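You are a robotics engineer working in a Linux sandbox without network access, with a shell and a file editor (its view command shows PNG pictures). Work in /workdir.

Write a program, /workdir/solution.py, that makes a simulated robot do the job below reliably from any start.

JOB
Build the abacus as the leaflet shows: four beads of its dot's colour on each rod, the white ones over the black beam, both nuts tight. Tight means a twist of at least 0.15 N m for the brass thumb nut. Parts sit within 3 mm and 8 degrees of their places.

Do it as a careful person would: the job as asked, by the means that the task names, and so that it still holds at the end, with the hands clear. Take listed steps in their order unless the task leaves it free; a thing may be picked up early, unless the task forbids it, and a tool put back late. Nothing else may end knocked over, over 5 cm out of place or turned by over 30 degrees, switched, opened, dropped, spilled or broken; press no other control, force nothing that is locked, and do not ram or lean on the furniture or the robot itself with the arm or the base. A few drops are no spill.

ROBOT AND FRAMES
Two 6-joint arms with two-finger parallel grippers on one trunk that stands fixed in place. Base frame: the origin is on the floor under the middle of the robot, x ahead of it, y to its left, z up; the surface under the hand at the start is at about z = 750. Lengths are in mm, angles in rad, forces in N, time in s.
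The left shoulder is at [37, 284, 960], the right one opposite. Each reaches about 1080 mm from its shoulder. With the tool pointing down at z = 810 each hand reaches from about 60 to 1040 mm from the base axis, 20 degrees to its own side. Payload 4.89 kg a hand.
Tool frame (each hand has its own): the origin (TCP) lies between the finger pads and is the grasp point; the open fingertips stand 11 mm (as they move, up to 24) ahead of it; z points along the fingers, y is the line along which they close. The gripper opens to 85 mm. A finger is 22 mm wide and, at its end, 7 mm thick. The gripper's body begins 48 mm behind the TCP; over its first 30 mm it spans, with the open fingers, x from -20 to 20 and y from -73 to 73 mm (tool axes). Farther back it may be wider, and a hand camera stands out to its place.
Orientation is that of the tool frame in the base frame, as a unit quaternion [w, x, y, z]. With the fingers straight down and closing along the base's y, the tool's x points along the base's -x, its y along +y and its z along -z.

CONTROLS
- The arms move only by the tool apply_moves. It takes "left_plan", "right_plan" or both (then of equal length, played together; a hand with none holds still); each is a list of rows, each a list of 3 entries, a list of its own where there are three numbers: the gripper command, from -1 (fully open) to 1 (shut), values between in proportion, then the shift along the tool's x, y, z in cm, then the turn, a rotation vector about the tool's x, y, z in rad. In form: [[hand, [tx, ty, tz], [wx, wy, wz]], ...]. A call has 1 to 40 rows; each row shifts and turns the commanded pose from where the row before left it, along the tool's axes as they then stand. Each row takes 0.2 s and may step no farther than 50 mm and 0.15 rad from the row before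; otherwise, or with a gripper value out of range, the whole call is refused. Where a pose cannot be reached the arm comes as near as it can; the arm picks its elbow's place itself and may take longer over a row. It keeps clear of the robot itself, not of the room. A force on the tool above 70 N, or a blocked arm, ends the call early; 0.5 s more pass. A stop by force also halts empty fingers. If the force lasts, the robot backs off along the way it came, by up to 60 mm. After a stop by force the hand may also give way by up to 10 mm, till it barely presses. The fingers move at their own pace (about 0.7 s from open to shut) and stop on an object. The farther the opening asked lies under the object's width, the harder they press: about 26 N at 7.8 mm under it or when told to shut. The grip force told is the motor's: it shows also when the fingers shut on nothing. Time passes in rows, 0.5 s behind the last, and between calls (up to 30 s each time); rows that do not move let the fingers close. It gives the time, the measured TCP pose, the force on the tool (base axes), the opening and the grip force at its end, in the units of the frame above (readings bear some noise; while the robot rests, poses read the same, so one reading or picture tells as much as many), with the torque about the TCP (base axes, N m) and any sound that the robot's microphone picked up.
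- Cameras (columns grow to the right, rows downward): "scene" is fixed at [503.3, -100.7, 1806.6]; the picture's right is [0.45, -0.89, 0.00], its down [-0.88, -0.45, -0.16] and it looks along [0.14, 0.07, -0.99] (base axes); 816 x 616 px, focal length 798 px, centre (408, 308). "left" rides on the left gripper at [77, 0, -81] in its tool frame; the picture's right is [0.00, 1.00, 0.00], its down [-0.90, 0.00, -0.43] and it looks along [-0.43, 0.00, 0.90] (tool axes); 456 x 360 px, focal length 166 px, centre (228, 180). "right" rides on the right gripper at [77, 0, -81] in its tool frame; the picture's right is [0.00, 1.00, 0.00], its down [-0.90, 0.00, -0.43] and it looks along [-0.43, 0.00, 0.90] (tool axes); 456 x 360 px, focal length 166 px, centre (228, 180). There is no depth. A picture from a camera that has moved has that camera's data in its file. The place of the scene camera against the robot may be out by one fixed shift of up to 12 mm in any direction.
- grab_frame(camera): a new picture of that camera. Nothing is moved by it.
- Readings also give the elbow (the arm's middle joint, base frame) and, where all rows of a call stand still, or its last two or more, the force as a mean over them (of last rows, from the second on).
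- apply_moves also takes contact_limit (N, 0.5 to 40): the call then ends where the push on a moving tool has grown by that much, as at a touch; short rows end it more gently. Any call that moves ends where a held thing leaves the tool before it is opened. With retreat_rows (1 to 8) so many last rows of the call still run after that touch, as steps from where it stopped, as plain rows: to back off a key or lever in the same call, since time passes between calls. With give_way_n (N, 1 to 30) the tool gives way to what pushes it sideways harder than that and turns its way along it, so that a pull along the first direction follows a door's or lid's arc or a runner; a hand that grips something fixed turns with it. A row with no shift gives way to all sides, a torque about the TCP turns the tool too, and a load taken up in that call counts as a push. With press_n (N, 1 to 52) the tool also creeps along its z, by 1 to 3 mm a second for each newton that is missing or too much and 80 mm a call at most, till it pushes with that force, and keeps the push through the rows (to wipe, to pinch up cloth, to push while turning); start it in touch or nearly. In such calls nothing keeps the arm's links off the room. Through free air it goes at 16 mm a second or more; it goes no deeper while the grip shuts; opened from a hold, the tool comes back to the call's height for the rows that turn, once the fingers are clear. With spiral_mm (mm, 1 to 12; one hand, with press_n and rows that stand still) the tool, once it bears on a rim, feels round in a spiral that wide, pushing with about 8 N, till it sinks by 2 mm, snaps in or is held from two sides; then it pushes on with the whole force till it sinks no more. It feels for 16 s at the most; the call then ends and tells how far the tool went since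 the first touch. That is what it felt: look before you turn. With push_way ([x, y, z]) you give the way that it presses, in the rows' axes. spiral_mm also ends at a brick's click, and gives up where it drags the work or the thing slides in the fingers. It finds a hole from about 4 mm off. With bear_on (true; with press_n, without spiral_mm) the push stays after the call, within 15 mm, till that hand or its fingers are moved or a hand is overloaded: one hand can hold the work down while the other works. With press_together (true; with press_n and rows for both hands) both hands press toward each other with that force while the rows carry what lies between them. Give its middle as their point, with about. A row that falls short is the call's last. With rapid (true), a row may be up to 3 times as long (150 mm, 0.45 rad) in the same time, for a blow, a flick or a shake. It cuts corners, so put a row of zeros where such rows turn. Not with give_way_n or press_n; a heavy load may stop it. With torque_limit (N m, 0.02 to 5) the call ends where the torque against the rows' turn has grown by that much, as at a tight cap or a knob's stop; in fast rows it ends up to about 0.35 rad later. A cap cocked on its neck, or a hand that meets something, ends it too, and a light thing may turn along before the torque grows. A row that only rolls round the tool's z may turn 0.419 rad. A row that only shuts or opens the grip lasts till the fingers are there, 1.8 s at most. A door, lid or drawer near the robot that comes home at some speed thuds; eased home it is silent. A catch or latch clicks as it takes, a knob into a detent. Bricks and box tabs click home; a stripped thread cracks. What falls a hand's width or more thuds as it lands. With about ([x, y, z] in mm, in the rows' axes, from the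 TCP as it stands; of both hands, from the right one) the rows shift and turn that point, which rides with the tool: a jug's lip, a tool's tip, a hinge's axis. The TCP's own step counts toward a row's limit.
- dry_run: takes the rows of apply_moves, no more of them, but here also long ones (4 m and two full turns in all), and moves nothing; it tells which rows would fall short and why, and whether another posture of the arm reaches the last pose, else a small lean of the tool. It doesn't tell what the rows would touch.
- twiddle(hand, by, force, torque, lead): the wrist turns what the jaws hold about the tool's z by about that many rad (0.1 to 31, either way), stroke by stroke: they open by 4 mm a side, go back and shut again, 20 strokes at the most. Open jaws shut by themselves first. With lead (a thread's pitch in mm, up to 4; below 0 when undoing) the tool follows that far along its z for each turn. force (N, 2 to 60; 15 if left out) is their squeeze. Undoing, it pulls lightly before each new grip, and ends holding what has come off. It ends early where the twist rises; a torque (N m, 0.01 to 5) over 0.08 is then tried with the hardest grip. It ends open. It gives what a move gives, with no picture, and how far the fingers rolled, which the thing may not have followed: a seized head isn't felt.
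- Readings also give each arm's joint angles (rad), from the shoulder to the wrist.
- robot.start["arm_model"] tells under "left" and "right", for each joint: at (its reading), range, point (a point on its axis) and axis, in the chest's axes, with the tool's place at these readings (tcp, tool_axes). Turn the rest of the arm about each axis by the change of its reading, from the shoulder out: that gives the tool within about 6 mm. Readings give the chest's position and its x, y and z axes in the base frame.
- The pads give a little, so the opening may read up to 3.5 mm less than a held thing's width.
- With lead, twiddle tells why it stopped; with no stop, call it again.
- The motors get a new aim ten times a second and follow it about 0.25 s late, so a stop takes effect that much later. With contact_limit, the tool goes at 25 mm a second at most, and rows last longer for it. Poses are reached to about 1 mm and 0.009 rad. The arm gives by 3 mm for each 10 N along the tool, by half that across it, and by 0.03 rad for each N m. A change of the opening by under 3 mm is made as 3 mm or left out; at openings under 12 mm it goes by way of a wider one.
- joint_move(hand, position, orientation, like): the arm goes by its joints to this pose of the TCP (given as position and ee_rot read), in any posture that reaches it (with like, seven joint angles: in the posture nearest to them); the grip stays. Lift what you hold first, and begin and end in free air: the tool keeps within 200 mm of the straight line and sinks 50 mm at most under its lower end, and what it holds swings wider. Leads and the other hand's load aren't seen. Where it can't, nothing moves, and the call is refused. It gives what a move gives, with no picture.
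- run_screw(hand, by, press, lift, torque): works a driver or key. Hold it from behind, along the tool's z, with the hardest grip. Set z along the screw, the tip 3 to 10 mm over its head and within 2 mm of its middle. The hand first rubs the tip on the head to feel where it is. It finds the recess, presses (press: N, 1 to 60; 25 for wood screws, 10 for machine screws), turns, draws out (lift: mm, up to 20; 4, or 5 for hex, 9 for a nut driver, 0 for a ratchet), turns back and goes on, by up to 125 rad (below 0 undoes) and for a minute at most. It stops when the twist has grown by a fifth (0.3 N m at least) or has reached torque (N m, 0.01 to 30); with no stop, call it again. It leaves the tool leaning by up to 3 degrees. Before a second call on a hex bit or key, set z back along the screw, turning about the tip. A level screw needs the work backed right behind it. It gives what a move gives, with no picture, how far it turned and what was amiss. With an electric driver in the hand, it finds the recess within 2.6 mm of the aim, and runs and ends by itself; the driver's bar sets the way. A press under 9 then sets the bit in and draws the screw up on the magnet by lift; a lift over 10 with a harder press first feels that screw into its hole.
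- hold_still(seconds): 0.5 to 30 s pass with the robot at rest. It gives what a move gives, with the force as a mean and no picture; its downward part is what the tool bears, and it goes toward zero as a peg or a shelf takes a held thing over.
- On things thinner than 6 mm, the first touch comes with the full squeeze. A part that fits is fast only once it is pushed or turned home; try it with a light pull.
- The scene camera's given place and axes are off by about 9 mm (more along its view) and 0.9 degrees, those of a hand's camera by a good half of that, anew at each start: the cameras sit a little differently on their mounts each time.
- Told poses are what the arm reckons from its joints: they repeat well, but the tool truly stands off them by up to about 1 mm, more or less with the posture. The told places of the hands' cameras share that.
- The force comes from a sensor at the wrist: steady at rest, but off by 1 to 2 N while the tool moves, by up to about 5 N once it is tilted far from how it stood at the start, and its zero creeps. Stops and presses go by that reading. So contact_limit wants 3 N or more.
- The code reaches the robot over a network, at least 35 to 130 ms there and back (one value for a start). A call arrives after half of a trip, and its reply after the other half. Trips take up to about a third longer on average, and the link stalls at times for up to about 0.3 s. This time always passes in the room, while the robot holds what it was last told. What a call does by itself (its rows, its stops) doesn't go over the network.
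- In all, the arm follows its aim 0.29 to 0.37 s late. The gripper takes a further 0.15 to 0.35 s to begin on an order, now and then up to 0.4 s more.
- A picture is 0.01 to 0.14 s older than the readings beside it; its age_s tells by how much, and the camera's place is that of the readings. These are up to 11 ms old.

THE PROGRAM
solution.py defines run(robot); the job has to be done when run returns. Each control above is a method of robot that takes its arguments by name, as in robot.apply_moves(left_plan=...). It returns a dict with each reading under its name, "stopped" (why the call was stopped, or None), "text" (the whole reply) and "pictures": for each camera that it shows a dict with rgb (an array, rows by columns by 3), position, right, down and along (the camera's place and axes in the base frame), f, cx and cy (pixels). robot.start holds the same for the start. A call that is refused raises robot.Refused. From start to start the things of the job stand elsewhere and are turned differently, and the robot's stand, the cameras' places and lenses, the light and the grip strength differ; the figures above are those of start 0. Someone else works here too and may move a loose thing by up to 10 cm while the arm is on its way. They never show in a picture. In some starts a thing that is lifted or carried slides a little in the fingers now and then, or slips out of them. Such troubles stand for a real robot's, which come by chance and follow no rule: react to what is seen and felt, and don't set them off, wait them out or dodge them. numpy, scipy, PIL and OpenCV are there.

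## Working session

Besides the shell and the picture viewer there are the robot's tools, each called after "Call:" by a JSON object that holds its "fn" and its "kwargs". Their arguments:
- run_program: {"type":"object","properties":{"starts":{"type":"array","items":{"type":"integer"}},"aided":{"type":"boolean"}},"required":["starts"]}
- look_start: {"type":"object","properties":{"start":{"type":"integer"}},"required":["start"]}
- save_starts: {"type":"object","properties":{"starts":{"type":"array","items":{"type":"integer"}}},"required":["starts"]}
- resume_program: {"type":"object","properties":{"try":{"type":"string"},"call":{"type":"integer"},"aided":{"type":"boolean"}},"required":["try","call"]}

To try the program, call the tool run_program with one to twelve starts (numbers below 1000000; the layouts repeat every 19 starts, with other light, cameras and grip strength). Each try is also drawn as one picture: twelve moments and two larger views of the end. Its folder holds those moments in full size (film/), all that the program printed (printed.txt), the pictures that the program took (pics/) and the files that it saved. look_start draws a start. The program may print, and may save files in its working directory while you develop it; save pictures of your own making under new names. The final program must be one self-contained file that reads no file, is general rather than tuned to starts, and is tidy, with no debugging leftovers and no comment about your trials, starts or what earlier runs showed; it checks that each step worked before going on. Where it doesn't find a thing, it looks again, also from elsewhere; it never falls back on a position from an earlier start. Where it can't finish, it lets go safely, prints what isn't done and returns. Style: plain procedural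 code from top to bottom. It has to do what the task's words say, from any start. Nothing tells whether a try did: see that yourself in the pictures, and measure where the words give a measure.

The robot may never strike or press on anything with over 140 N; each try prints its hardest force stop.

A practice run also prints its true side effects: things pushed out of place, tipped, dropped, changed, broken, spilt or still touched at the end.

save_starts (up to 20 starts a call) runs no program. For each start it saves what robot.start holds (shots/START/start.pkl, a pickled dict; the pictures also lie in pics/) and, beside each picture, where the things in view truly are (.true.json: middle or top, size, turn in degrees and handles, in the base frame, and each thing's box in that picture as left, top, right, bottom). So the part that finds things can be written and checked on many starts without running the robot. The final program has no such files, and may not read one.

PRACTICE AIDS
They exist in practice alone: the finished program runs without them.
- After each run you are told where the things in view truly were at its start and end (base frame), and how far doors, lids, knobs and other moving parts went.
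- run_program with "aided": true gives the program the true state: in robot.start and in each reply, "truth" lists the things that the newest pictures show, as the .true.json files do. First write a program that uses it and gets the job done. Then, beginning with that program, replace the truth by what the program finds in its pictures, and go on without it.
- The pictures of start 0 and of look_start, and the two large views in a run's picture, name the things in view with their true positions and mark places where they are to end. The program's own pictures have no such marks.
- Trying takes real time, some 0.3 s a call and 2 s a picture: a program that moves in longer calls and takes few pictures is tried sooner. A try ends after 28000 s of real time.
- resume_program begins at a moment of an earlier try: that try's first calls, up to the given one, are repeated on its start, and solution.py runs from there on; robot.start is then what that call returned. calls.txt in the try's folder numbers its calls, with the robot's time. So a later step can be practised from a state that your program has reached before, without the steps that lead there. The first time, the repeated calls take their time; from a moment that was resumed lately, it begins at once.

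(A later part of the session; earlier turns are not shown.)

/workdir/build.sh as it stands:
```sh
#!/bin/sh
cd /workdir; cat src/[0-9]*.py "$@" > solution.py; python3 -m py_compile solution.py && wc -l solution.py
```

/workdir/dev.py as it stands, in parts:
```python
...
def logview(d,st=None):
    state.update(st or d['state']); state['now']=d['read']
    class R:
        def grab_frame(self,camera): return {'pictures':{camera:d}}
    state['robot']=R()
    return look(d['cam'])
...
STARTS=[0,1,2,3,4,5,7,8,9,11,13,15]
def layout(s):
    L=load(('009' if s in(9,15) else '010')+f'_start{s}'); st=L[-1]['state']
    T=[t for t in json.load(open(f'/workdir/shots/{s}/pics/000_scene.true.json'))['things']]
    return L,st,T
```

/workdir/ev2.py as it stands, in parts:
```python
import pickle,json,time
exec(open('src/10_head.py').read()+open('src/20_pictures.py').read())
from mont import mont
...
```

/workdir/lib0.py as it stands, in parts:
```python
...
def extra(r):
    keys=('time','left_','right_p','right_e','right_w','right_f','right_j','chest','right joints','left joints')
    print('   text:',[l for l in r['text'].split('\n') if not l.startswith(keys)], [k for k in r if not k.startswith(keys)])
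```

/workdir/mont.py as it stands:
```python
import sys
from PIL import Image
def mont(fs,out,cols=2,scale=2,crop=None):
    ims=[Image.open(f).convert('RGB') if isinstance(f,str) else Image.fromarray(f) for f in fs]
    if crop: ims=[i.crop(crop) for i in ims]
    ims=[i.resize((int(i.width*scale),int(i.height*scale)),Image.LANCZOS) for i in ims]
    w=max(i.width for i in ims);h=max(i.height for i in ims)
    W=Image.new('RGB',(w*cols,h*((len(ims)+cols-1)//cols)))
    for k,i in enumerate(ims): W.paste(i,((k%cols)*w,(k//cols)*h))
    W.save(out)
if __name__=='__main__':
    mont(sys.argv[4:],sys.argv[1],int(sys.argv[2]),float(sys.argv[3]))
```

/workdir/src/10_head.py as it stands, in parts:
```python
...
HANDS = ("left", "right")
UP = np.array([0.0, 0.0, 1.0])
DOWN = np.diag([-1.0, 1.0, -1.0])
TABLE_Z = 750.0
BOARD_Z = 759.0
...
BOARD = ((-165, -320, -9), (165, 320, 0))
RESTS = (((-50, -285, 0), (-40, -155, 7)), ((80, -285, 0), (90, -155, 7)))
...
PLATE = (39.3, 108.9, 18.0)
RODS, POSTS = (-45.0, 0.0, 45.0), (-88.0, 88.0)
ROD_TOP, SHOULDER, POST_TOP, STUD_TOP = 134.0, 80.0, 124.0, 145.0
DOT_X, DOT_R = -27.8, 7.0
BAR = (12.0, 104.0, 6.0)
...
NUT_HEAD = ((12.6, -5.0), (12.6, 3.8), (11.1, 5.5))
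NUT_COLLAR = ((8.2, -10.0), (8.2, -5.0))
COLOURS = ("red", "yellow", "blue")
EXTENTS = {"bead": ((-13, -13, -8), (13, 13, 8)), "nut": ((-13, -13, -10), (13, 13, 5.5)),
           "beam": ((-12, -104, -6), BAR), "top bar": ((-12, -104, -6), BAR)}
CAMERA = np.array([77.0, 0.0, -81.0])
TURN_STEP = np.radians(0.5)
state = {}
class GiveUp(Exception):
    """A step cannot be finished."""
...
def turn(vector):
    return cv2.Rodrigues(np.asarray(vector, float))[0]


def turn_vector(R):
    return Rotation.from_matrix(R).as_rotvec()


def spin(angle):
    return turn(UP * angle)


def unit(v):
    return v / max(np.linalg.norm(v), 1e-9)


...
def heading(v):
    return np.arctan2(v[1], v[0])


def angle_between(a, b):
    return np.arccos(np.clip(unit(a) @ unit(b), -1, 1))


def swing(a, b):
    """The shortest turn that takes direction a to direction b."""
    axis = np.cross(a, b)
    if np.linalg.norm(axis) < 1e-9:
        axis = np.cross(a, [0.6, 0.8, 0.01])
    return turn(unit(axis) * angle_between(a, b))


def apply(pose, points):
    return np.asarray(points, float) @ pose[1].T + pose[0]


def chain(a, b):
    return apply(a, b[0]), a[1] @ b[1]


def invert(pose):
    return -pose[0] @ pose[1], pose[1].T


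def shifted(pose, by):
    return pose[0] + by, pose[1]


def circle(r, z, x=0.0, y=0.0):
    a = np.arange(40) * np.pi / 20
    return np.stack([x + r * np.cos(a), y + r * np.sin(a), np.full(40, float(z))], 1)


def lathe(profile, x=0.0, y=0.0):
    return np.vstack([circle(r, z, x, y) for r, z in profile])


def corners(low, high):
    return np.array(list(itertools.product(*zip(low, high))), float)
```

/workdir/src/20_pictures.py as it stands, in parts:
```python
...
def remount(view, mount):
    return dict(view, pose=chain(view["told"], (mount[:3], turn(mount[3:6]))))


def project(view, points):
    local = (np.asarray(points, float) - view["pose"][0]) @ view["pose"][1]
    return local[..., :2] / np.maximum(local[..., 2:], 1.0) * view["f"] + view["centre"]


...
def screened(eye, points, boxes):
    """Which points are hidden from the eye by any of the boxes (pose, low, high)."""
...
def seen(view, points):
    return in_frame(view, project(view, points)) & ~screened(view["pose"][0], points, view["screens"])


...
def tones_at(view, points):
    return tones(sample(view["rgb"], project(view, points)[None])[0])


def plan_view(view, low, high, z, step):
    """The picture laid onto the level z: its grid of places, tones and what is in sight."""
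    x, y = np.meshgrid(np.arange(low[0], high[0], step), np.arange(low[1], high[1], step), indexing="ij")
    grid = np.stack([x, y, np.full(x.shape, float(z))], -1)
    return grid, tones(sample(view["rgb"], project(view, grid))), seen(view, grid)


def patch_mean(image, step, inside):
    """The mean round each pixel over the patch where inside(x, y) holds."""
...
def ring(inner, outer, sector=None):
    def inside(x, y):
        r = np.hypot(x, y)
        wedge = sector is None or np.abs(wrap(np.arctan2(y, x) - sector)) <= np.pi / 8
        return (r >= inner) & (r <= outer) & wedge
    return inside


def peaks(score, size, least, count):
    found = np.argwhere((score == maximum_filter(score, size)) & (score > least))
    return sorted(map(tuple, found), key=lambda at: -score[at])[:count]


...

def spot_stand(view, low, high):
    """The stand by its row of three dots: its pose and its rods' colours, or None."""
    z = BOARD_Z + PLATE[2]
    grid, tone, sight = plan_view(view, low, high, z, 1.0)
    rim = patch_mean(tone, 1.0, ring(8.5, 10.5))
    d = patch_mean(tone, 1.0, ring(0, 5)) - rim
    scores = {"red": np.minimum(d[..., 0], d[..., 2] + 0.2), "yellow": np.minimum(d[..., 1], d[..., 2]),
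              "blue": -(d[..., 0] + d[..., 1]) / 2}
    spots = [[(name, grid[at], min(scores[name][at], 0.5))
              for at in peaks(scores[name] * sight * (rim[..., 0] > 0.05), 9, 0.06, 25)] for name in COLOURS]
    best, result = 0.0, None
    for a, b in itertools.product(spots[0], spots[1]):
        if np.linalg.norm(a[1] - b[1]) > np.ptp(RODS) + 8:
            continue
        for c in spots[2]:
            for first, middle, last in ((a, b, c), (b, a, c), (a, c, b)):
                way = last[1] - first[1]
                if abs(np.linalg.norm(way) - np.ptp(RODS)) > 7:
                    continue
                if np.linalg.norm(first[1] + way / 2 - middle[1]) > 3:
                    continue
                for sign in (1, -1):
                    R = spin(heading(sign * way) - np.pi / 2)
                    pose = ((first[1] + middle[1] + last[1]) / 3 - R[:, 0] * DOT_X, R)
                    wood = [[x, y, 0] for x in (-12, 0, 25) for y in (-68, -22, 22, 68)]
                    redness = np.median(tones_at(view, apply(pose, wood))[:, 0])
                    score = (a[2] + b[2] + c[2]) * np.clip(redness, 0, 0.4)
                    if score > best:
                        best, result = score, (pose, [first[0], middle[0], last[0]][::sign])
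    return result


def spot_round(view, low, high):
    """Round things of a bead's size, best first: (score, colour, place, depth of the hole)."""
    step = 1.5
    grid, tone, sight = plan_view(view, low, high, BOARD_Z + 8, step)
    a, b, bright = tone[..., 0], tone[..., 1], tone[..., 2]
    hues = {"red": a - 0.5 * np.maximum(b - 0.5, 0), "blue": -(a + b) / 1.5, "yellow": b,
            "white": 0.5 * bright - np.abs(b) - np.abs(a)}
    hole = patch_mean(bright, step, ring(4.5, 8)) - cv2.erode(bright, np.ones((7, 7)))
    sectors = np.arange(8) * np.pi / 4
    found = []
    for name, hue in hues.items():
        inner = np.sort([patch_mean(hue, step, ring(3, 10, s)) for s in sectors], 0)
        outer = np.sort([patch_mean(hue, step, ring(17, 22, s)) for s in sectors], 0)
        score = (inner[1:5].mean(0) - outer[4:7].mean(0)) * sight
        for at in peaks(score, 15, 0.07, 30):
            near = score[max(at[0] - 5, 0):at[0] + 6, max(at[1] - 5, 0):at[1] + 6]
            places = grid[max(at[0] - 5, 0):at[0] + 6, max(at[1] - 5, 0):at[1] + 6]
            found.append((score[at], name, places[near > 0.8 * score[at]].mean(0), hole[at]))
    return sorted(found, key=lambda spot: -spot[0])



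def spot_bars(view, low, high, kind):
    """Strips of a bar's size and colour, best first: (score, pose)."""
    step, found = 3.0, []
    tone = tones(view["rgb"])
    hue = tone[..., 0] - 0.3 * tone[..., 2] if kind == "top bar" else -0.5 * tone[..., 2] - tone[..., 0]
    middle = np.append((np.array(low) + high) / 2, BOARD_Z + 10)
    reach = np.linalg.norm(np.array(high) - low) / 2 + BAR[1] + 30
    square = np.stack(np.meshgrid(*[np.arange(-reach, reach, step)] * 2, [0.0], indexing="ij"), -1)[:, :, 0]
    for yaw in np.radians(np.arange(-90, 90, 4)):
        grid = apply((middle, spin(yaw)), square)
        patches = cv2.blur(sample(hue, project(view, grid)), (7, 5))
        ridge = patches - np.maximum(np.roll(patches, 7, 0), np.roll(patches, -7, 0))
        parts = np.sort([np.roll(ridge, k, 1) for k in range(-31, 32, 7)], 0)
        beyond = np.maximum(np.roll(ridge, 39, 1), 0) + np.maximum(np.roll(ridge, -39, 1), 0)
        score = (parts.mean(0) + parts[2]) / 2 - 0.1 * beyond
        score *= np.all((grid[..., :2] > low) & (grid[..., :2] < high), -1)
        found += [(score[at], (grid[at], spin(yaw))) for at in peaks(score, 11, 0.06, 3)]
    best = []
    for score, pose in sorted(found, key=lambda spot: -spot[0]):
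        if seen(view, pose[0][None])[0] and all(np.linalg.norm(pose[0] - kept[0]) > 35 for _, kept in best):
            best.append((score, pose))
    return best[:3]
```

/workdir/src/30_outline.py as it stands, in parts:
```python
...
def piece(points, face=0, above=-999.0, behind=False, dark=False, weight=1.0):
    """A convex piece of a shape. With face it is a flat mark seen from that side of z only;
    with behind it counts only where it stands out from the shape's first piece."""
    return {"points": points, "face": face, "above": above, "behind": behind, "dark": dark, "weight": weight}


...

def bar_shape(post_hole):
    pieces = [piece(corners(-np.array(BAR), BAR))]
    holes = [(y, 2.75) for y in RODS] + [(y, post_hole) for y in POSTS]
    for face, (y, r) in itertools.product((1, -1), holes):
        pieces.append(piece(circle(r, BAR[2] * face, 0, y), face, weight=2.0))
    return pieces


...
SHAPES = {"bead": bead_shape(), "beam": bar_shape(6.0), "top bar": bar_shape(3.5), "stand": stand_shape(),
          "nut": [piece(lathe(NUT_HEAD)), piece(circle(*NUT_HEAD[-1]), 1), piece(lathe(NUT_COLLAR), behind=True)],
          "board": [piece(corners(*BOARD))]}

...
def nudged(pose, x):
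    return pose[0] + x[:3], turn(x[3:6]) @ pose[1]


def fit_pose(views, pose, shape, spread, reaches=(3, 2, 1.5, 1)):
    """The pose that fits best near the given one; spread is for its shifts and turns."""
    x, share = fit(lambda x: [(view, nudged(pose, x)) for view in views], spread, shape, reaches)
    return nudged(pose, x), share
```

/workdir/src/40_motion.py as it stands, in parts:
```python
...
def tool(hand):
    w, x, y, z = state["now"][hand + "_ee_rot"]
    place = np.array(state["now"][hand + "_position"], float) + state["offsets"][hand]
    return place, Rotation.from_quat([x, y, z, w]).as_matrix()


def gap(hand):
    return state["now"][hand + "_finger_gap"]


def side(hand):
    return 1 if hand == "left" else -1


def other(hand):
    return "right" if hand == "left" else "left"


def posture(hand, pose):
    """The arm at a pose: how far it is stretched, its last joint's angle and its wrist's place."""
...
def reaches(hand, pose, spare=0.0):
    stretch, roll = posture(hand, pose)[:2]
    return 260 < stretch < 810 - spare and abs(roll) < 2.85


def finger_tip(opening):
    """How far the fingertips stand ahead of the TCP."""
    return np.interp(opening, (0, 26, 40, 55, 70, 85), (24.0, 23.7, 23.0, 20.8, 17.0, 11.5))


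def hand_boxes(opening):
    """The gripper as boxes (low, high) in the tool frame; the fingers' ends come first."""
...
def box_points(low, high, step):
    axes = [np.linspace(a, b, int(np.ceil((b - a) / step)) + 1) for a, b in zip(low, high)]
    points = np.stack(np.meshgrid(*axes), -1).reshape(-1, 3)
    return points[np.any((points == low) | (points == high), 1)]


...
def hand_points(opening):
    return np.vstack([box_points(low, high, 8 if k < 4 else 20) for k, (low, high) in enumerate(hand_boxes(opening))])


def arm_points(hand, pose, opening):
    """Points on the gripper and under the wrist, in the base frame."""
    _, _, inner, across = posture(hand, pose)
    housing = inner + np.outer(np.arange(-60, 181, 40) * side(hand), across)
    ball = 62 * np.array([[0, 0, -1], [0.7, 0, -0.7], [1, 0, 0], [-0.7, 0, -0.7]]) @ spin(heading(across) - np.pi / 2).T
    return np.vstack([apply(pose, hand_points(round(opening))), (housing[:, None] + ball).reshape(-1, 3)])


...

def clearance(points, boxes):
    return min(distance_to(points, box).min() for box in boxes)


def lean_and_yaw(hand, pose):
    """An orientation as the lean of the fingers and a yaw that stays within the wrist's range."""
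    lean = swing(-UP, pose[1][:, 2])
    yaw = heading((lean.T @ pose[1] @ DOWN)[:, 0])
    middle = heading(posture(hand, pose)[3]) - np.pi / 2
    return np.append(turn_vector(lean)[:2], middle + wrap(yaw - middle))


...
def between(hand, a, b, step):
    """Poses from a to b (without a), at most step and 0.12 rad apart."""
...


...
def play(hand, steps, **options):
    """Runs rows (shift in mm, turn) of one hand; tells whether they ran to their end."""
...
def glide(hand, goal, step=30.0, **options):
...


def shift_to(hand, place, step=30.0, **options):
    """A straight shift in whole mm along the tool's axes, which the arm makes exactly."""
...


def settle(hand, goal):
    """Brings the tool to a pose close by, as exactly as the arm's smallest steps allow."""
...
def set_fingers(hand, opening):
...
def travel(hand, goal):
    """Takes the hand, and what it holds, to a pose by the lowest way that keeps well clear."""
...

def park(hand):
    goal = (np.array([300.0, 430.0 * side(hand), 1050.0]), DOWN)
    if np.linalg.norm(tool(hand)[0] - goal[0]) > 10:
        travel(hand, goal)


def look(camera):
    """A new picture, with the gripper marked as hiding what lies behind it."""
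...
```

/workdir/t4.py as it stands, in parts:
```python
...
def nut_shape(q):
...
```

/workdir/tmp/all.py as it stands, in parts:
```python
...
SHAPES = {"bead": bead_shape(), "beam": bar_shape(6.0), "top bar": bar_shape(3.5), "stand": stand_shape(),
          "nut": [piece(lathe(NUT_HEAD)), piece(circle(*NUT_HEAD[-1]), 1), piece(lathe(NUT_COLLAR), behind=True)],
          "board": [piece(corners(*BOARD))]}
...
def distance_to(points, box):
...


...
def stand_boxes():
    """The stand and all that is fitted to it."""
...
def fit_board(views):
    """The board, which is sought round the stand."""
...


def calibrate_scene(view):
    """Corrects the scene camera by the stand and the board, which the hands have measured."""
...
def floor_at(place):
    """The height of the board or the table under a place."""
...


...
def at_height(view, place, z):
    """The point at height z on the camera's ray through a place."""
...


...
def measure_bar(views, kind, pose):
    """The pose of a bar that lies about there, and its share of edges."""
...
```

View /workdir/tmp/a.png

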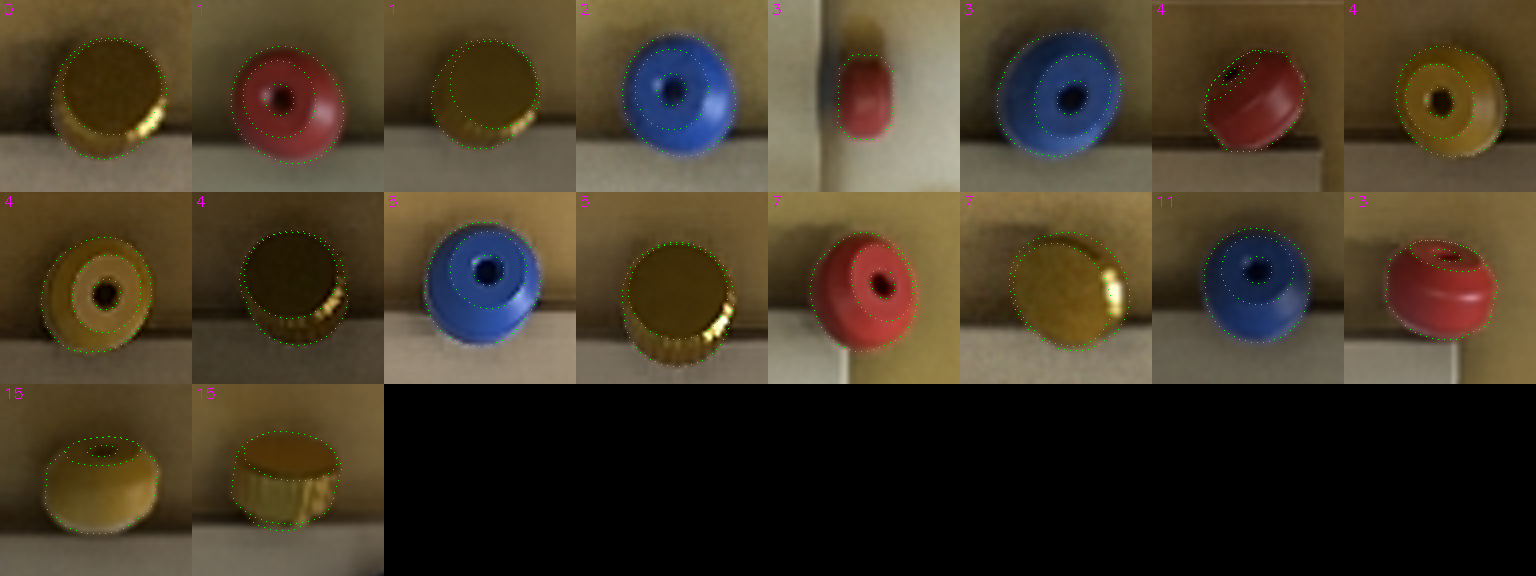

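```bash
cd /workdir && cat > t6.py <<'E'
from dev import *
for s in STARTS:
    L,st,T=layout(s)
    V=[logview(d,st) for d in L]
    state['board']=fit_board([v for v,d in zip(V,L) if d['tag']=='calibrate'])[0]
    v=calibrate_scene(V[-1]); c=state['stand'][0]
    f=spot_round(v,c[:2]-(290,480),c[:2]+(135,480))
    B=[t for t in T if 'bead' in t['name']]; P=np.array([t['centre'] for t in B])
    tr=[];fa=[]
    for sc,col,q,hole in f:
        if sc<.2 or distance_to(q,stand_boxes()[0])<3: continue
        d=np.linalg.norm((P-q)[:,:2],axis=1);k=d.argmin()
        z=floor_at(q)+8
        p,sh=fit_pose([v],(at_height(v,q,z),np.eye(3)),SHAPES['bead'],(4,4,.3,.2,.2,1e-4),(3,2,1.5,1))
        tn=np.median(tones_at(v,p[0]+circle(8,6)),0)
        o='%s%.2f/%.2f/%.1f'%(col[0],sc,sh,hole)
        if col=='white': o+='(%.2f,%.2f)'%(tn[0],tn[1])
        if d[k]<12 and col in B[k]['name']:
            if col=='white' or sh<.5: tr.append(o)
        elif sh>.25 or sc>.4: fa.append(o+('' if col!='white' else str(np.round(q-c)[:2].astype(int))))
    print(s,'T',*tr); print('   F',*fa[:9])
    for k in('beam','top bar'):
        o=''
        for sc,p in spot_bars(v,c[:2]-(260,480),c[:2]+(120,400),k):
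            p,sh=measure_bar([v],k,p); o+=' %.2f/%.2f %s t%.0f'%(sc,sh,np.round(p[0]-c).astype(int),np.degrees(angle_between(p[1][:,2],UP)))
        print('     ',k,o)
E
python3 t6.py
```

```text
0 T w0.44/0.79/2.4(0.01,0.03) w0.44/0.79/1.8(0.01,0.03) w0.42/0.86/3.0(0.01,0.04)
   F w0.76/0.22/0.0(-0.00,0.02)[ 95 434] y0.74/0.43/0.0 w0.70/0.48/1.4(-0.03,-0.09)[ 45 459] w0.65/0.25/0.0(-0.00,0.02)[ 79 441] r0.53/0.24/0.1 y0.52/0.46/0.6 y0.48/0.22/0.0 b0.40/0.23/0.0 y0.35/0.38/0.5
      beam  0.30/0.68 [ -40 -186   -5] t2 0.27/0.41 [ -85 -186   -7] t5 0.23/0.44 [   6 -187  -11] t3
      top bar  0.21/0.71 [ -10 -304   -5] t10 0.18/0.48 [134 348  -7] t57 0.14/0.19 [-122  101  -11] t25
1 T r0.73/0.45/1.2 w0.27/0.73/1.3(-0.07,-0.02) w0.26/0.80/1.8(-0.09,-0.03)
   F y0.58/0.46/0.4 w0.56/0.24/0.0(-0.09,-0.03)[ 97 431] y0.52/0.35/0.1 w0.51/0.42/0.5(-0.13,-0.20)[ 42 457] r0.50/0.25/0.1 y0.46/0.25/0.0 b0.41/0.21/0.1 b0.41/0.27/0.0 w0.41/0.23/0.0(-0.09,-0.03)[ 78 441]
      beam  0.26/0.65 [ -40 -186   -6] t4 0.22/0.43 [   2 -186   -8] t10 0.17/0.53 [142 349  -4] t60
      top bar  0.22/0.77 [-101 -327   -8] t5 0.17/0.54 [-103 -370  -10] t13 0.15/0.56 [144 349  -3] t58
2 T w0.42/0.74/1.5(-0.04,-0.01) w0.27/0.74/2.3(-0.04,-0.01) w0.25/0.75/1.7(-0.05,0.00)
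   F y0.75/0.40/0.1 y0.73/0.39/0.0 w0.61/0.22/0.0(-0.06,-0.03)[ 98 431] w0.55/0.43/0.7(-0.09,-0.17)[ 44 457] r0.50/0.35/0.1 w0.49/0.23/0.0(-0.06,-0.04)[ 81 439] y0.46/0.22/0.0 b0.41/0.24/0.1 b0.40/0.17/0.1
      beam  0.34/0.81 [ -41 -186   -5] t2 0.26/0.55 [   5 -186   -8] t3 0.13/0.55 [141 350  -3] t75
      top bar  0.16/0.53 [139 350  -6] t74 0.16/0.72 [  -9 -346   -9] t21 0.12/0.25 [-105    2   -8] t35
3 T r0.63/0.29/0.3 w0.48/0.63/1.7(0.00,0.08) w0.43/0.71/1.3(-0.01,0.05) w0.37/0.76/1.7(0.01,0.08)
   F y0.72/0.33/0.1 y0.68/0.32/0.1 w0.56/0.41/0.3(-0.05,-0.09)[ 46 456] w0.51/0.21/0.0(-0.03,0.04)[ 83 441] w0.49/0.21/0.0(-0.03,0.04)[ 98 434] y0.29/0.31/0.4 y0.26/0.30/0.6 b0.22/0.41/0.3
      beam  0.39/0.72 [ -41 -186   -5] t4 0.35/0.37 [ -86 -186   -7] t4 0.29/0.45 [   5 -187   -8] t4
      top bar  0.21/0.63 [ -31 -348   -9] t1 0.15/0.51 [   2 -377   -7] t2 0.13/0.17 [-134  208   -7] t12
4 T r0.62/0.35/0.2 w0.40/0.80/2.0(0.05,0.13) w0.39/0.65/1.6(0.02,0.09) w0.36/0.80/1.8(0.01,0.09)
   F w0.73/0.43/0.3(-0.04,-0.08)[ 44 455] y0.73/0.38/0.1 y0.70/0.49/0.4 w0.69/0.23/0.0(-0.01,0.07)[ 96 433] r0.52/0.24/0.1 y0.46/0.20/0.0 y0.32/0.40/0.6 y0.28/0.29/0.5
      beam  0.38/0.77 [ -16 -176   -4] t3 0.24/0.43 [ -58 -183  -11] t5 0.19/0.55 [138 347  -6] t75
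      top bar  0.30/0.81 [ -82 -327  -10] t11 0.16/0.58 [142 346  -4] t53 0.14/0.51 [-127 -339   -7] t11
5 T w0.58/0.77/1.4(-0.01,0.00) w0.45/0.67/1.6(-0.01,0.00) w0.29/0.73/1.8(-0.00,0.02)
   F y0.70/0.43/0.2 y0.69/0.48/0.2 w0.59/0.42/0.4(-0.07,-0.18)[ 40 459] w0.58/0.29/0.0(-0.03,-0.01)[ 97 433] w0.53/0.24/0.0(-0.03,-0.01)[ 80 440] r0.42/0.45/0.1 b0.38/0.26/0.1 b0.35/0.30/0.0 b0.33/0.27/0.0
      beam  0.36/0.81 [  -6 -169   -5] t2 0.16/0.53 [  39 -173   -5] t14 0.16/0.54 [ -50 -167   -7] t2
      top bar  0.23/0.73 [  35 -319   -8] t1 0.19/0.46 [  -8 -329  -11] t3 0.19/0.37 [-235  289   -8] t74
7 T w0.42/0.68/1.3(-0.03,0.02) w0.32/0.75/1.5(-0.02,0.03) w0.32/0.80/1.5(-0.03,0.01)
   F y0.71/0.42/0.1 w0.65/0.24/0.0(-0.04,0.00)[ 96 431] y0.64/0.40/0.1 w0.59/0.48/0.2(-0.07,-0.10)[ 42 458] w0.55/0.23/0.0(-0.04,0.00)[ 79 439] r0.51/0.37/0.0 y0.47/0.21/0.0 b0.45/0.14/0.1 y0.30/0.32/0.5
      beam  0.31/0.87 [  10 -179   -5] t5 0.21/0.57 [  56 -182   -9] t1 0.20/0.51 [ -32 -178  -10] t7
      top bar  0.25/0.78 [ -72 -317   -7] t0 0.20/0.66 [144 352  -5] t69 0.18/0.48 [ -96 -354   -8] t5
8 T w0.47/0.77/2.4(0.04,0.07) w0.42/0.71/2.6(0.04,0.06) w0.39/0.77/2.3(0.05,0.08)
   F y0.77/0.33/0.1 w0.75/0.21/0.0(0.02,0.05)[ 97 434] w0.74/0.46/1.3(-0.02,-0.10)[ 46 457] y0.73/0.45/0.1 r0.52/0.25/0.1 y0.47/0.21/0.0 w0.43/0.26/0.2(0.02,0.01)[  67 -382] b0.42/0.19/0.1 b0.36/0.27/0.0
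      beam  0.30/0.77 [ -41 -186   -4] t4 0.22/0.53 [   5 -186  -10] t5 0.17/0.50 [134 349  -6] t70
      top bar  0.23/0.55 [  24 -361   -6] t3 0.20/0.22 [-163  323  -10] t13 0.19/0.29 [-181  278  -11] t9
9 T w0.47/0.57/1.6(-0.01,0.04) w0.46/0.66/1.7(-0.00,0.04) w0.42/0.76/1.6(0.01,0.05)
   F y0.75/0.40/0.1 y0.74/0.40/0.0 w0.67/0.22/0.0(-0.02,0.01)[ 94 433] w0.64/0.50/0.5(-0.06,-0.11)[ 43 459] r0.54/0.21/0.1 y0.46/0.24/0.0 b0.37/0.25/0.0 y0.31/0.31/0.4 y0.25/0.35/0.4
      beam  0.29/0.83 [ -41 -185   -3] t1 0.22/0.55 [   5 -186   -9] t3 0.18/0.51 [ -83 -186   -8] t6
      top bar  0.33/0.92 [ -25 -330  -13] t26 0.22/0.60 [135 350  -8] t66 0.17/0.61 [  20 -330  -12] t27
11 T b0.90/0.30/0.5 w0.48/0.74/1.5(-0.03,0.04) w0.40/0.72/1.7(-0.02,0.04) w0.38/0.79/1.8(-0.00,0.06)
   F y0.74/0.36/0.1 y0.66/0.35/0.1 w0.64/0.21/0.0(-0.05,0.03)[ 97 431] w0.60/0.42/0.5(-0.07,-0.10)[ 45 456] w0.56/0.21/0.0(-0.04,0.03)[ 80 439] r0.51/0.25/0.1 y0.43/0.21/0.0 y0.31/0.27/0.4 y0.27/0.30/0.4
      beam  0.35/0.63 [ -41 -185   -6] t3 0.31/0.33 [ -86 -185   -6] t3 0.26/0.36 [   5 -186  -10] t3
      top bar  0.27/0.57 [-108 -266   -5] t0 0.19/0.37 [-151 -266  -14] t5 0.13/0.16 [-177  168   -3] t19
13 T r0.62/0.38/0.2 w0.41/0.70/1.6(-0.03,-0.00) w0.38/0.69/1.6(-0.04,-0.02) w0.33/0.64/1.8(-0.03,-0.01)
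   F y0.70/0.41/0.1 y0.66/0.41/0.0 w0.63/0.26/0.0(-0.05,-0.02)[ 95 430] w0.58/0.44/0.4(-0.09,-0.18)[ 39 458] r0.52/0.41/0.1 w0.50/0.23/0.0(-0.05,-0.02)[ 78 438] y0.47/0.21/0.0 b0.44/0.13/0.1 b0.39/0.31/0.1
      beam  0.35/0.85 [ -40 -186   -4] t0 0.32/0.51 [ -81 -187   -9] t10 0.15/0.46 [145 352  -5] t67
      top bar  0.18/0.85 [   3 -302   -6] t7 0.17/0.52 [143 354  -5] t80 0.16/0.59 [  38 -275   -6] t4
15 T y0.53/0.40/0.2 w0.49/0.67/2.3(0.01,-0.00) w0.42/0.82/2.4(0.01,-0.00) w0.40/0.88/2.6(0.03,0.02)
   F w0.73/0.19/0.0(-0.01,-0.02)[ 96 429] y0.64/0.30/0.1 w0.63/0.16/0.0(-0.01,-0.02)[ 81 438] w0.54/0.42/1.5(-0.04,-0.16)[ 46 458] r0.51/0.29/0.1 y0.46/0.18/0.0 y0.40/0.46/0.7 y0.37/0.27/0.5 b0.26/0.32/0.3
      beam  0.30/0.88 [ -40 -186   -6] t1 0.24/0.56 [   6 -187   -9] t4 0.14/0.53 [ -86 -187   -8] t2
      top bar  0.21/0.80 [ -21 -353  -11] t1 0.13/0.45 [116 343  -4] t74 0.12/0.17 [-141  345  -10] t16
```

```bash
cd /workdir && python3 - <<'E'
s=open('src/20_pictures.py').read()
i=s.index('def spot_round'); j=s.index('def spot_bars')
s=s[:i]+'''def spot_round(view, low, high):
    """Spots of a bead's size that differ from what is round them, best first: (score, place)."""
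    step, found = 1.5, []
    grid, tone, sight = plan_view(view, low, high, BOARD_Z + 8, step)
    a, b, bright = tone[..., 0], tone[..., 1], tone[..., 2]
    sectors = np.arange(8) * np.pi / 4
    for hue in (a - 0.5 * np.maximum(b - 0.5, 0), -(a + b) / 1.5, b, 0.7 * (bright - (a + 2 * b) / 3)):
        inner = np.sort([patch_mean(hue, step, ring(3, 10, s)) for s in sectors], 0)
        outer = np.sort([patch_mean(hue, step, ring(17, 22, s)) for s in sectors], 0)
        score = (inner[1:5].mean(0) - outer[4:7].mean(0)) * sight
        for i, j in peaks(score, 15, 0.14, 30):
            near = np.s_[max(i - 5, 0):i + 6, max(j - 5, 0):j + 6]
            found.append((score[i, j], grid[near][score[near] > 0.8 * score[i, j]].mean(0)))
    best = []
    for score, place in sorted(found, key=lambda spot: -spot[0]):
        if all(np.linalg.norm(place - kept) > 17 for _, kept in best):
            best.append((score, place))
    return best


'''+s[j:]
i=s.index('def spot_stand'); j=s.index('def spot_round')
s=s[:i]+'''def spot_stand(view, low, high):
    """Rows of three dots on reddish wood, best first: (the stand's pose, its rods' colours)."""
    grid, tone, sight = plan_view(view, low, high, BOARD_Z + PLATE[2], 1.0)
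    rim = patch_mean(tone, 1.0, ring(8.5, 10.5))
    d = patch_mean(tone, 1.0, ring(0, 5)) - rim
    scores = {"red": np.minimum(d[..., 0], d[..., 2] + 0.2), "yellow": np.minimum(d[..., 1], d[..., 2]),
              "blue": -(d[..., 0] + d[..., 1]) / 2}
    spots = [[(name, grid[at], min(scores[name][at], 0.5))
              for at in peaks(scores[name] * sight * (rim[..., 0] > 0.05), 9, 0.06, 25)] for name in COLOURS]
    wood = [[x, y, 0] for x in (-12, 0, 25) for y in (-68, -22, 22, 68)]
    found = []
    for a, b in itertools.product(spots[0], spots[1]):
        if np.linalg.norm(a[1] - b[1]) > np.ptp(RODS) + 8:
            continue
        for c in spots[2]:
            for row in ((a, b, c), (b, a, c), (a, c, b)):
                names, places, values = zip(*row)
                way = places[2] - places[0]
                if abs(np.linalg.norm(way) - np.ptp(RODS)) > 7 or np.linalg.norm(places[0] + way / 2 - places[1]) > 3:
                    continue
                for sign in (1, -1):
                    R = spin(heading(sign * way) - np.pi / 2)
                    pose = (np.mean(places, 0) - R[:, 0] * DOT_X, R)
                    redness = np.median(tones_at(view, apply(pose, wood))[:, 0])
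                    found.append((sum(values) * np.clip(redness, 0.02, 0.4), pose, names[::sign]))
    return [(pose, names) for _, pose, names in sorted(found, key=lambda spot: -spot[0])[:6]]


'''+s[j:]
open('src/20_pictures.py','w').write(s)

s=open('src/30_outline.py').read()
s=s.replace('''"nut": [piece(lathe(NUT_HEAD)), piece(circle(*NUT_HEAD[-1]), 1), piece(lathe(NUT_COLLAR), behind=True)],
          "board": [piece(corners(*BOARD))]}''','''"nut": nut_shape(), "board": [piece(corners(*BOARD))]}''')
s=s.replace('''def bar_shape(''','''def nut_shape():
    return [piece(lathe(NUT_HEAD)), piece(circle(*NUT_HEAD[-1]), 1), piece(lathe(NUT_COLLAR), behind=True),
            piece(circle(*NUT_COLLAR[0]), -1, weight=0.5), piece(circle(3.0, NUT_COLLAR[0][1]), -1, dark=True)]


def bar_shape(''')
open('src/30_outline.py','w').write(s)
E
cat > src/50_survey.py <<'E'
# ---------------------------------------------------------------- the room

def place_on_stand(y, z):
    return chain(state["stand"], (np.array([0.0, y, z]), np.eye(3)))


def fitted_boxes():
    return [(place_on_stand(y, z), *EXTENTS[kind]) for kind, y, z in state["fitted"]]


def stand_boxes():
    """The stand, its plate first, and all that is fitted to it."""
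    if state["stand"] is None:
        return []
    boxes = [((-PLATE[0], -PLATE[1], -PLATE[2]), (PLATE[0], PLATE[1], 0))]
    boxes += [((-2, y - 2, 0), (2, y + 2, ROD_TOP)) for y in RODS]
    for y, (r, top) in itertools.product(POSTS, ((8, SHOULDER), (5.5, POST_TOP), (3, STUD_TOP))):
        boxes.append(((-r, y - r, 0), (r, y + r, top)))
    return [(state["stand"], low, high) for low, high in boxes] + fitted_boxes()


def thing_box(thing):
    return (thing["pose"], *EXTENTS[thing["kind"]])


def obstacles(hand, but=None):
    """Boxes round all that a hand has to keep clear of."""
    boxes = [((np.zeros(3), np.eye(3)), (0, -2000, 0), (2000, 2000, TABLE_Z))] + stand_boxes()
    if state["board"] is not None:
        boxes += [(state["board"], low, high) for low, high in (BOARD,) + RESTS]
        leaflet = chain(state["board"], (np.array([BOARD[1][0] + 20, 0, 0]), turn([0, 0.25, 0])))
        boxes.append((leaflet, (0, -300, -20), (100, 300, 330)))
    boxes += [thing_box(thing) for thing in state["things"] if thing is not but]
    return boxes + [(tool(other(hand)), low, high) for low, high in hand_boxes(gap(other(hand)))]


def edge_distance(place):
    """How far inside the board's edge a place lies."""
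    return np.min(np.array(BOARD[1][:2]) - np.abs(apply(invert(state["board"]), place)[:2]))


def floor_at(place):
    return BOARD_Z if edge_distance(place) > 0 else TABLE_Z


def leaning(yaw, lean):
    """The tool turned by yaw and leaning about its closing line; a lean over 0 lowers the camera."""
    return spin(yaw) @ DOWN @ turn([0, -lean, 0])


def view_from(hand, target, distance, yaw=0.0, lean=0.0, in_open=False):
    """Takes the hand's camera to a view of the target, near the wanted yaw and lean, and looks."""
    boxes, screens = obstacles(hand), stand_boxes() if in_open else []
    turns = itertools.product(np.radians(np.arange(-135, 136, 15)), np.radians(np.arange(0, 51, 10)))
    for a, b in sorted(turns, key=lambda t: np.hypot(t[0] - yaw, 2 * (t[1] - lean))):
        R = leaning(a, b)
        eye = target - distance * R @ unit(np.array([-0.15, 0, 1]))
        pose = (eye - R @ CAMERA, R)
        if not reaches(hand, pose, 5) or screened(eye, target + circle(12, 0), screens).mean() > 0.3:
            continue
        if clearance(arm_points(hand, pose, gap(hand)), boxes) > 25:
            return look(hand) if travel(hand, pose) else None
    return None


# ---------------------------------------------------------------- the stand and the cameras

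def among_parts(view):
    """The view with the fitted parts and the held things marked as hiding what is behind them."""
    held = [(chain(tool(hand), state["held"][hand]["grip"]), *EXTENTS[state["held"][hand]["kind"]])
            for hand in HANDS if state["held"][hand]]
    return dict(view, screens=view["screens"] + fitted_boxes() + held)


def sight_stand(view, low, high):
    """The stand as one picture shows it, whatever the camera's errors are; or None."""
    best, result = 0.35, None
    for guess, colours in spot_stand(view, low, high):
        screens = [(chain(guess, (np.array([0, y, z]), np.eye(3))), *EXTENTS[kind]) for kind, y, z in state["fitted"]]
        pose, share = fit_pose([dict(view, screens=view["screens"] + screens)], guess, SHAPES["stand"],
                               (8, 8, 8, 0.03, 0.03, 0.05), (4, 3, 3, 2, 1.5, 1))
        if share > best and state["colours"] in (None, colours):
            best, result = share, (pose, colours)
    return result


def upright(pose):
    return np.append(pose[0][:2], BOARD_Z + PLATE[2]), spin(heading(pose[1][:, 0]))


def track_stand(views):
    """Measures the stand again, also where it has been moved; tells whether it was seen."""
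    for attempt in range(3):
        if attempt == 2:
            found = sight_stand(views[-1], state["stand"][0][:2] - 220, state["stand"][0][:2] + 220)
            if found is None:
                return False
            state["stand"] = upright(found[0])
        pose, share = fit_pose([among_parts(view) for view in views], upright(state["stand"]), SHAPES["stand"],
                               (8, 8, 0.3, 1e-4, 1e-4, 0.1), ((3, 2, 1.5, 1), (8, 6, 4, 3, 2, 1.5, 1))[attempt % 2])
        if share > 0.45:
            state["stand"] = pose
            return True
    return False


def calibrate(hand):
    """Finds how the hand's camera sits, from pictures of the stand from several sides."""
    views, poses = [], []
    for yaw, lean, distance in ((0, 10, 310), (50, 10, 270), (35, 40, 220), (0, 50, 210), (-35, 40, 220),
                                (-50, 10, 270), (-90, 0, 280), (-20, 30, 250), (20, 30, 250), (90, 0, 280)):
        view = view_from(hand, state["stand"][0], distance, np.radians(yaw), np.radians(lean))
        found = view and sight_stand(view, state["stand"][0][:2] - 190, state["stand"][0][:2] + 190)
        if not found:
            continue
        if poses and np.linalg.norm(found[0][0] - poses[-1][0]) > 25:
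            views, poses = [], []
        views.append(view)
        poses.append(found[0])
        state["stand"] = upright(found[0])
        if len(views) == 7:
            break
    if len(views) < 4:
        return []

    def arrange(x):
        return [(remount(view, x), (state["stand"][0] + x[6:9], spin(x[9]) @ state["stand"][1])) for view in views]

    marks = corners((-30, -90, 0), (30, 90, 60))
    spread = np.array([5, 5, 10, 0.012, 0.012, 0.012, 10, 10, 2, 0.05])
    rough = least_squares(lambda x: np.concatenate(
        [(project(moved, apply(stand, marks)) - project(view, apply(pose, marks))).ravel()
         for (moved, stand), view, pose in zip(arrange(x), views, poses)] + [x / spread]),
        np.zeros(10), loss="soft_l1", x_scale=spread).x
    x, share = fit(lambda x: arrange(rough + x), spread, SHAPES["stand"], (2, 1.5, 1, 1))
    if share < 0.45:
        return []
    pairs = arrange(rough + x)
    state["mounts"][hand] = (rough + x)[:6]
    state["offsets"][hand] += UP * (BOARD_Z + PLATE[2] - pairs[0][1][0][2])
    state["stand"] = upright(pairs[0][1])
    return [view for view, _ in pairs]


def board_behind(stand):
    """Where the board is to be sought: the stand is set out at the middle of its far half."""
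    return chain(stand, (np.array([-60.0, 0, -PLATE[2]]), np.eye(3)))


def calibrate_scene(view):
    """Corrects the scene camera by the stand and the board, which the hands have measured."""
    found = sight_stand(view, state["stand"][0][:2] - 120, state["stand"][0][:2] + 120)
    if found is None:
        return
    start = np.append((state["stand"][0] - found[0][0]) @ view["pose"][1], np.zeros(3))
    shape = SHAPES["stand"] + [piece(apply(chain(invert(state["stand"]), state["board"]), corners(*BOARD)))]
    pivot = apply(invert(view["pose"]), state["stand"][0])

    def mount(x):
        return start + np.append(x[:3] + pivot - turn(x[3:]) @ pivot, x[3:])

    x, share = fit(lambda x: [(remount(view, mount(x)), state["stand"])], (3, 3, 12, 0.01, 0.01, 0.015),
                   shape, (5, 4, 3, 2, 1.5, 1))
    state["mounts"]["scene"] = mount(x) if share > 0.3 else start


def find_stand():
    """The stand from the scene picture, else from the hands' pictures of the table."""
    for hand in HANDS:
        park(hand)
    found = sight_stand(look("scene"), (400, -500), (1150, 500))
    for hand, x, y in itertools.product(HANDS, (600, 800), (250, 0)):
        if found is None:
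            park(other(hand))
            target = np.array([x, y * side(hand), BOARD_Z])
            view = view_from(hand, target, 380)
            found = view and sight_stand(view, target[:2] - 300, target[:2] + 300)
    if not found:
        raise GiveUp("the stand is nowhere to be seen")
    state["stand"], state["colours"] = upright(found[0]), found[1]


def get_bearings():
    """Finds the stand and the board, and how all three cameras sit."""
    find_stand()
    state["board"] = board_behind(state["stand"])
    first, views = state["board"], []
    for hand in HANDS:
        for attempt in range(3):
            taken = calibrate(hand)
            if taken:
                break
            find_stand()
        else:
            raise GiveUp("the %s hand's camera does not make out the stand" % hand)
        views += [dict(view, screens=view["screens"] + stand_boxes()) for view in taken]
        park(hand)
    state["board"] = max((fit_pose(views, guess, SHAPES["board"], (30, 30, 0.05, 1e-4, 1e-4, 0.05), (8, 6, 4, 3, 2, 1))
                          for guess in (board_behind(state["stand"]), first)), key=lambda result: result[1])[0]
    calibrate_scene(look("scene"))


E
cat > src/55_measure.py <<'E'
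# ---------------------------------------------------------------- the loose things

def at_height(view, place, z):
    """The point at height z on the camera's ray through a place."""
    eye = view["pose"][0]
    return eye + (place - eye) * (z - eye[2]) / (place[2] - eye[2])


def colour_at(view, place):
    red, yellow, _ = np.median(tones_at(view, place + np.vstack([circle(5, 5), circle(8, 3)])), 0)
    if red + yellow < -0.55:
        return "blue"
    if red > 0.55 and red > yellow:
        return "red"
    if yellow > 0.55:
        return "yellow"
    return "white" if max(abs(red), abs(yellow)) < 0.35 else None


def hole_depth(view, pose, z):
    """How much darker than its rim a face is about its middle; 0 where it is turned away."""
    if unit(apply(invert(pose), view["pose"][0]))[2] * np.sign(z) < 0.35:
        return 0.0
    middle = np.vstack([circle(r, z) for r in (0.5, 1.5, 2.5, 3.5)])
    return np.median(tones_at(view, apply(pose, circle(6.5, z)))[:, 2]) - tones_at(view, apply(pose, middle))[:, 2].min()


def measure_round(views, kind, place, quickly=False):
    """The pose of a bead or nut that the last view shows about there, and how well it fits."""
    shape, (low, high) = SHAPES[kind], EXTENTS[kind]
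    rests = [(-low[2], np.eye(3))] + [(high[2], DOWN)] * (kind == "nut")
    results = []
    for floor, (lift, R) in itertools.product((BOARD_Z, TABLE_Z), rests):
        start = at_height(views[-1], place, floor + lift)
        if floor == BOARD_Z and edge_distance(start) > -12 or floor == TABLE_Z and edge_distance(start) < 0:
            pose, share = fit_pose(views, (start, R), shape, (4, 4, 0.3, 0.01, 0.01, 1e-4), (4, 3, 2, 1.5, 1))
            results.append((share + 0.06 * R[2, 2], pose))
    if not results or not quickly and (max(share for share, _ in results) < 0.66 or abs(edge_distance(place)) < 22):
        tries = []
        for tilt, count in ((0.35, 6), (0.75, 8), (1.15, 10), (np.pi / 2, 12)):
            for way in np.arange(count) * 2 * np.pi / count:
                start = (at_height(views[-1], place, floor_at(place) + 12), spin(way) @ turn([0, tilt, 0]))
                tries.append(fit_pose(views, start, shape, (4, 4, 3, 0.15, 0.15, 0.15), (3, 2, 1.5))[::-1])
        for _, start in sorted(tries, key=lambda result: -result[0])[:5]:
            results.append(fit_pose(views, start, shape, (3, 3, 2, 0.2, 0.2, 0.2), (2, 1.5, 1, 1))[::-1])
    share, (p, R) = max(results, key=lambda result: result[0])
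    axis = -R[:, 2] if kind == "bead" and R[2, 2] < 0 else R[:, 2]
    return (p, swing(UP, axis)), share


def identify(views, place, quickly=False):
    """The bead or nut about there: its kind, colour and pose, and how sure that is."""
    view, colour = views[-1], colour_at(views[-1], place)
    options = []
    for kind in ("bead", "nut") if colour == "yellow" else ("bead",):
        pose, share = measure_round(views, kind, place, quickly)
        hole = np.clip(max(hole_depth(view, pose, z) for z in ((8, -8) if kind == "bead" else (5.5,))) - 0.3, 0, 0.5)
        options.append({"kind": kind, "colour": colour if kind == "bead" else None, "pose": pose,
                        "sure": share + (0.2 * hole - 0.06 if kind == "bead" else -0.4 * hole)})
    return max(options, key=lambda thing: thing["sure"])


def measure_bar(views, kind, pose, alongs=(0,)):
    """The bar that lies about there, as a thing."""
    shape, tries = SHAPES[kind], []
    for along, roll in itertools.product(alongs, (0, -0.4, 0.4)):
        start = chain(pose, (np.array([0, along, 0]), turn([0, roll, 0])))
        tries.append(fit_pose(views, start, shape, (6, 6, 5, 0.1, 0.1, 0.1), (6, 4, 3, 2))[::-1])
    results = [fit_pose(views, start, shape, (4, 4, 4, 0.2, 0.2, 0.2), (3, 2, 1.5, 1))
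               for _, start in sorted(tries, key=lambda result: -result[0])[:3]]
    pose, share = max(results, key=lambda result: result[1] - (result[0][1][2, 2] < 0.75))
    return {"kind": kind, "colour": None, "pose": pose, "sure": share - 0.3 * (pose[1][2, 2] < 0.75)}


def loose_things(view, low, high):
    """What a picture shows lying between two corners."""
    view, found = dict(view, screens=view["screens"] + stand_boxes()[1:]), []
    for kind in BARS:
        if all(fitted[0] != kind for fitted in state["fitted"]):
            bars = [(score, measure_bar([view], kind, pose, range(-27, 28, 9)))
                    for score, pose in spot_bars(view, low, high, kind)]
            bars = [dict(bar, sure=bar["sure"] + score) for score, bar in bars if bar["sure"] > 0.45]
            found += sorted(bars, key=lambda bar: -bar["sure"])[:1]
    taken = stand_boxes()[:1] + [thing_box(bar) for bar in found if bar["sure"] > 0.8]
    for score, place in spot_round(view, low, high):
        if clearance(place[None], taken) > 3 and not screened(view["pose"][0], place[None], taken[:1])[0]:
            thing = identify([view], place, quickly=True)
            thing["sure"] += 0.5 * min(score, 0.6) * (thing["colour"] != "white") + 0.15 * (thing["colour"] == "white")
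            if thing["sure"] > 0.5 and (thing["colour"] or thing["kind"] == "nut"):
                thing["sure"] += min(edge_distance(place) + 70, 0) / 200
                found.append(thing)
    return found


def survey():
    """Lists the loose things anew from the scene picture, with both hands out of the way."""
    for hand in HANDS:
        park(hand)
    view = look("scene")
    if not track_stand([view]):
        find_stand()
    middle = state["board"][0][:2]
    state["things"] = loose_things(view, middle - (250, 520), middle + (200, 520))


def search(wanted):
    """Goes over the table with the hands' cameras till a wanted thing shows up."""
    for x, y in ((-90, 130), (-90, 380), (110, 380), (110, 130), (110, -130), (110, -380), (-90, -380), (-90, -130)):
        target = apply(state["board"], (x, y, 0))
        hand = "left" if y > 0 else "right"
        park(other(hand))
        view = view_from(hand, target, 300, 0.6 * np.sign(y) * (x > 0))
        for thing in loose_things(view, target[:2] - 170, target[:2] + 170) if view else []:
            if wanted(thing):
                forget(thing["pose"][0], 12)
                state["things"].append(thing)
        if any(map(wanted, state["things"])):
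            return


def forget(place, reach):
    state["things"] = [thing for thing in state["things"] if np.linalg.norm(thing["pose"][0] - place) > reach]


def remeasure(thing, views):
    """Measures a listed thing in pictures from close by; tells whether it is there."""
    views = [dict(view, screens=view["screens"] + stand_boxes()[1:]) for view in views]
    place = thing["pose"][0]
    if thing["kind"] in BARS:
        found = measure_bar(views, thing["kind"], thing["pose"], range(-45, 46, 9) if len(views) == 1 else (0,))
    else:
        found = identify(views, place)
        if found["sure"] < 0.6:
            spots = spot_round(views[-1], place[:2] - 45, place[:2] + 45)
            others = [identify(views, spot) for _, spot in spots if np.linalg.norm((spot - place)[:2]) < 18]
            found = max([found] + others, key=lambda option: option["sure"])
    if found["sure"] < (0.45 if thing["kind"] in BARS else 0.36):
        return False
    thing.update(found, sure=thing["sure"])
    return True


E
cat > src/60_handle.py <<'E'
# ---------------------------------------------------------------- taking and laying down

def holding(lean, x, z):
    """The pose in the tool frame of a thing that is held with this lean, at x and z."""
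    return np.array([x, 0.0, z]), turn([0, lean, 0]) @ DOWN @ spin(np.pi / 2)


def lean_of(grip):
    return np.arctan2(-grip[1][0, 2], -grip[1][2, 2])


def yaws_of(kind):
    return (0, np.pi) if kind in BARS else np.arange(24) * np.pi / 12


def effort(hand, pose):
    """A cost for a turned, leaning or stretched arm."""
    return (0.25 * abs(lean_and_yaw(hand, pose)[2]) + angle_between(pose[1][:, 2], -UP)
            + max(posture(hand, pose)[0] - 780, 0) / 60)


def room_for(hand, pose, opening, boxes):
    """How much room the fingers' ends have at a pose, and how much all the rest."""
    points = arm_points(hand, pose, opening)
    ends = apply(invert(pose), points)[:, 2] > finger_tip(opening) - 30
    return clearance(points[ends], boxes), clearance(points[~ends], boxes)


def tool_poses(hand, grip, target, yaws, rise):
    """The tool poses in reach that have the held thing at the target, the easiest first."""
    poses = [chain((target[0], target[1] @ spin(yaw)), invert(grip)) for yaw in yaws]
    poses = [pose for pose in poses if reaches(hand, pose) and reaches(hand, shifted(pose, UP * rise))]
    return sorted(poses, key=lambda pose: effort(hand, pose))


def over_place(hand, part, grip):
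    """The tool pose in which the held part is just clear over its rod or studs; or None."""
    kind, y, _ = part
    if kind == "nut" and (side(hand) * state["stand"][1][1, 1] * y < 0 or abs(lean_of(grip)) > 0.06):
        return None
    boxes = obstacles(hand)
    for pose in tool_poses(hand, grip, place_on_stand(y, HOVER[kind]), yaws_of(kind), 15):
        if min(room_for(hand, shifted(pose, UP * (RELEASE[kind] - HOVER[kind])), OPEN, boxes)) > (
                2.5 if kind == "bead" else -3):
            return pose
    return None


def plan_grasp(hand, thing, part, shunned):
    """The best way to take a thing: (cost, tool pose, grip, whether it can go straight to its place)."""
    kind, boxes = thing["kind"], obstacles(hand, thing)
    leans = (0, 10, -10, 20, -20) if kind in BARS else (0, 8, -8, 16, -16, 25, -25, 35, -35, 45, -45)
    if thing["pose"][1][2, 2] < -0.5:
        leans = (135, -135)
    options = []
    for lean in np.radians(leans):
        direct = part is not None and over_place(hand, part, holding(lean, 0, 18)) is not None
        for pose in tool_poses(hand, holding(lean, 0, 18), thing["pose"], yaws_of(kind), RISE):
            if pose[1][2, 2] < -0.62 and all(np.linalg.norm(turn_vector(pose[1].T @ R)) > 0.45 for R in shunned):
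                cost = effort(hand, pose) + 0.5 * abs(lean) + 2 * abs(pose[1][2, 1]) + 4 * (not direct)
                options.append((cost, pose, lean, direct))
    best = (np.inf, None, None, False)
    for cost, pose, lean, direct in sorted(options, key=lambda option: option[0]):
        if cost >= best[0]:
            break
        low_side = 0 if kind == "nut" and direct else -6 * np.sign(pose[1][2, 0])
        for x, depth in ((0, 6), (0, 5), (low_side, 5), (low_side, 4), (0, 4), (low_side, 3), (0, 3), (0, 2), (0, 1)):
            grip = holding(lean, x, finger_tip(26) - depth + (1.5 if kind in BARS else 0))
            grasp = (thing["pose"][0] - pose[1] @ grip[0], pose[1])
            ends, rest = room_for(hand, grasp, OPEN, boxes)
            if rest < 4:
                break
            if ends > 2.2:
                beside = min(room_for(hand, shifted(grasp, UP * 6), OPEN, boxes))
                total = cost + 0.02 * (6 - depth) ** 3 + 0.25 * max(7 - beside, 0) + 0.08 * max(14 - rest, 0)
                best = min(best, (total, grasp, grip, direct), key=lambda option: option[0])
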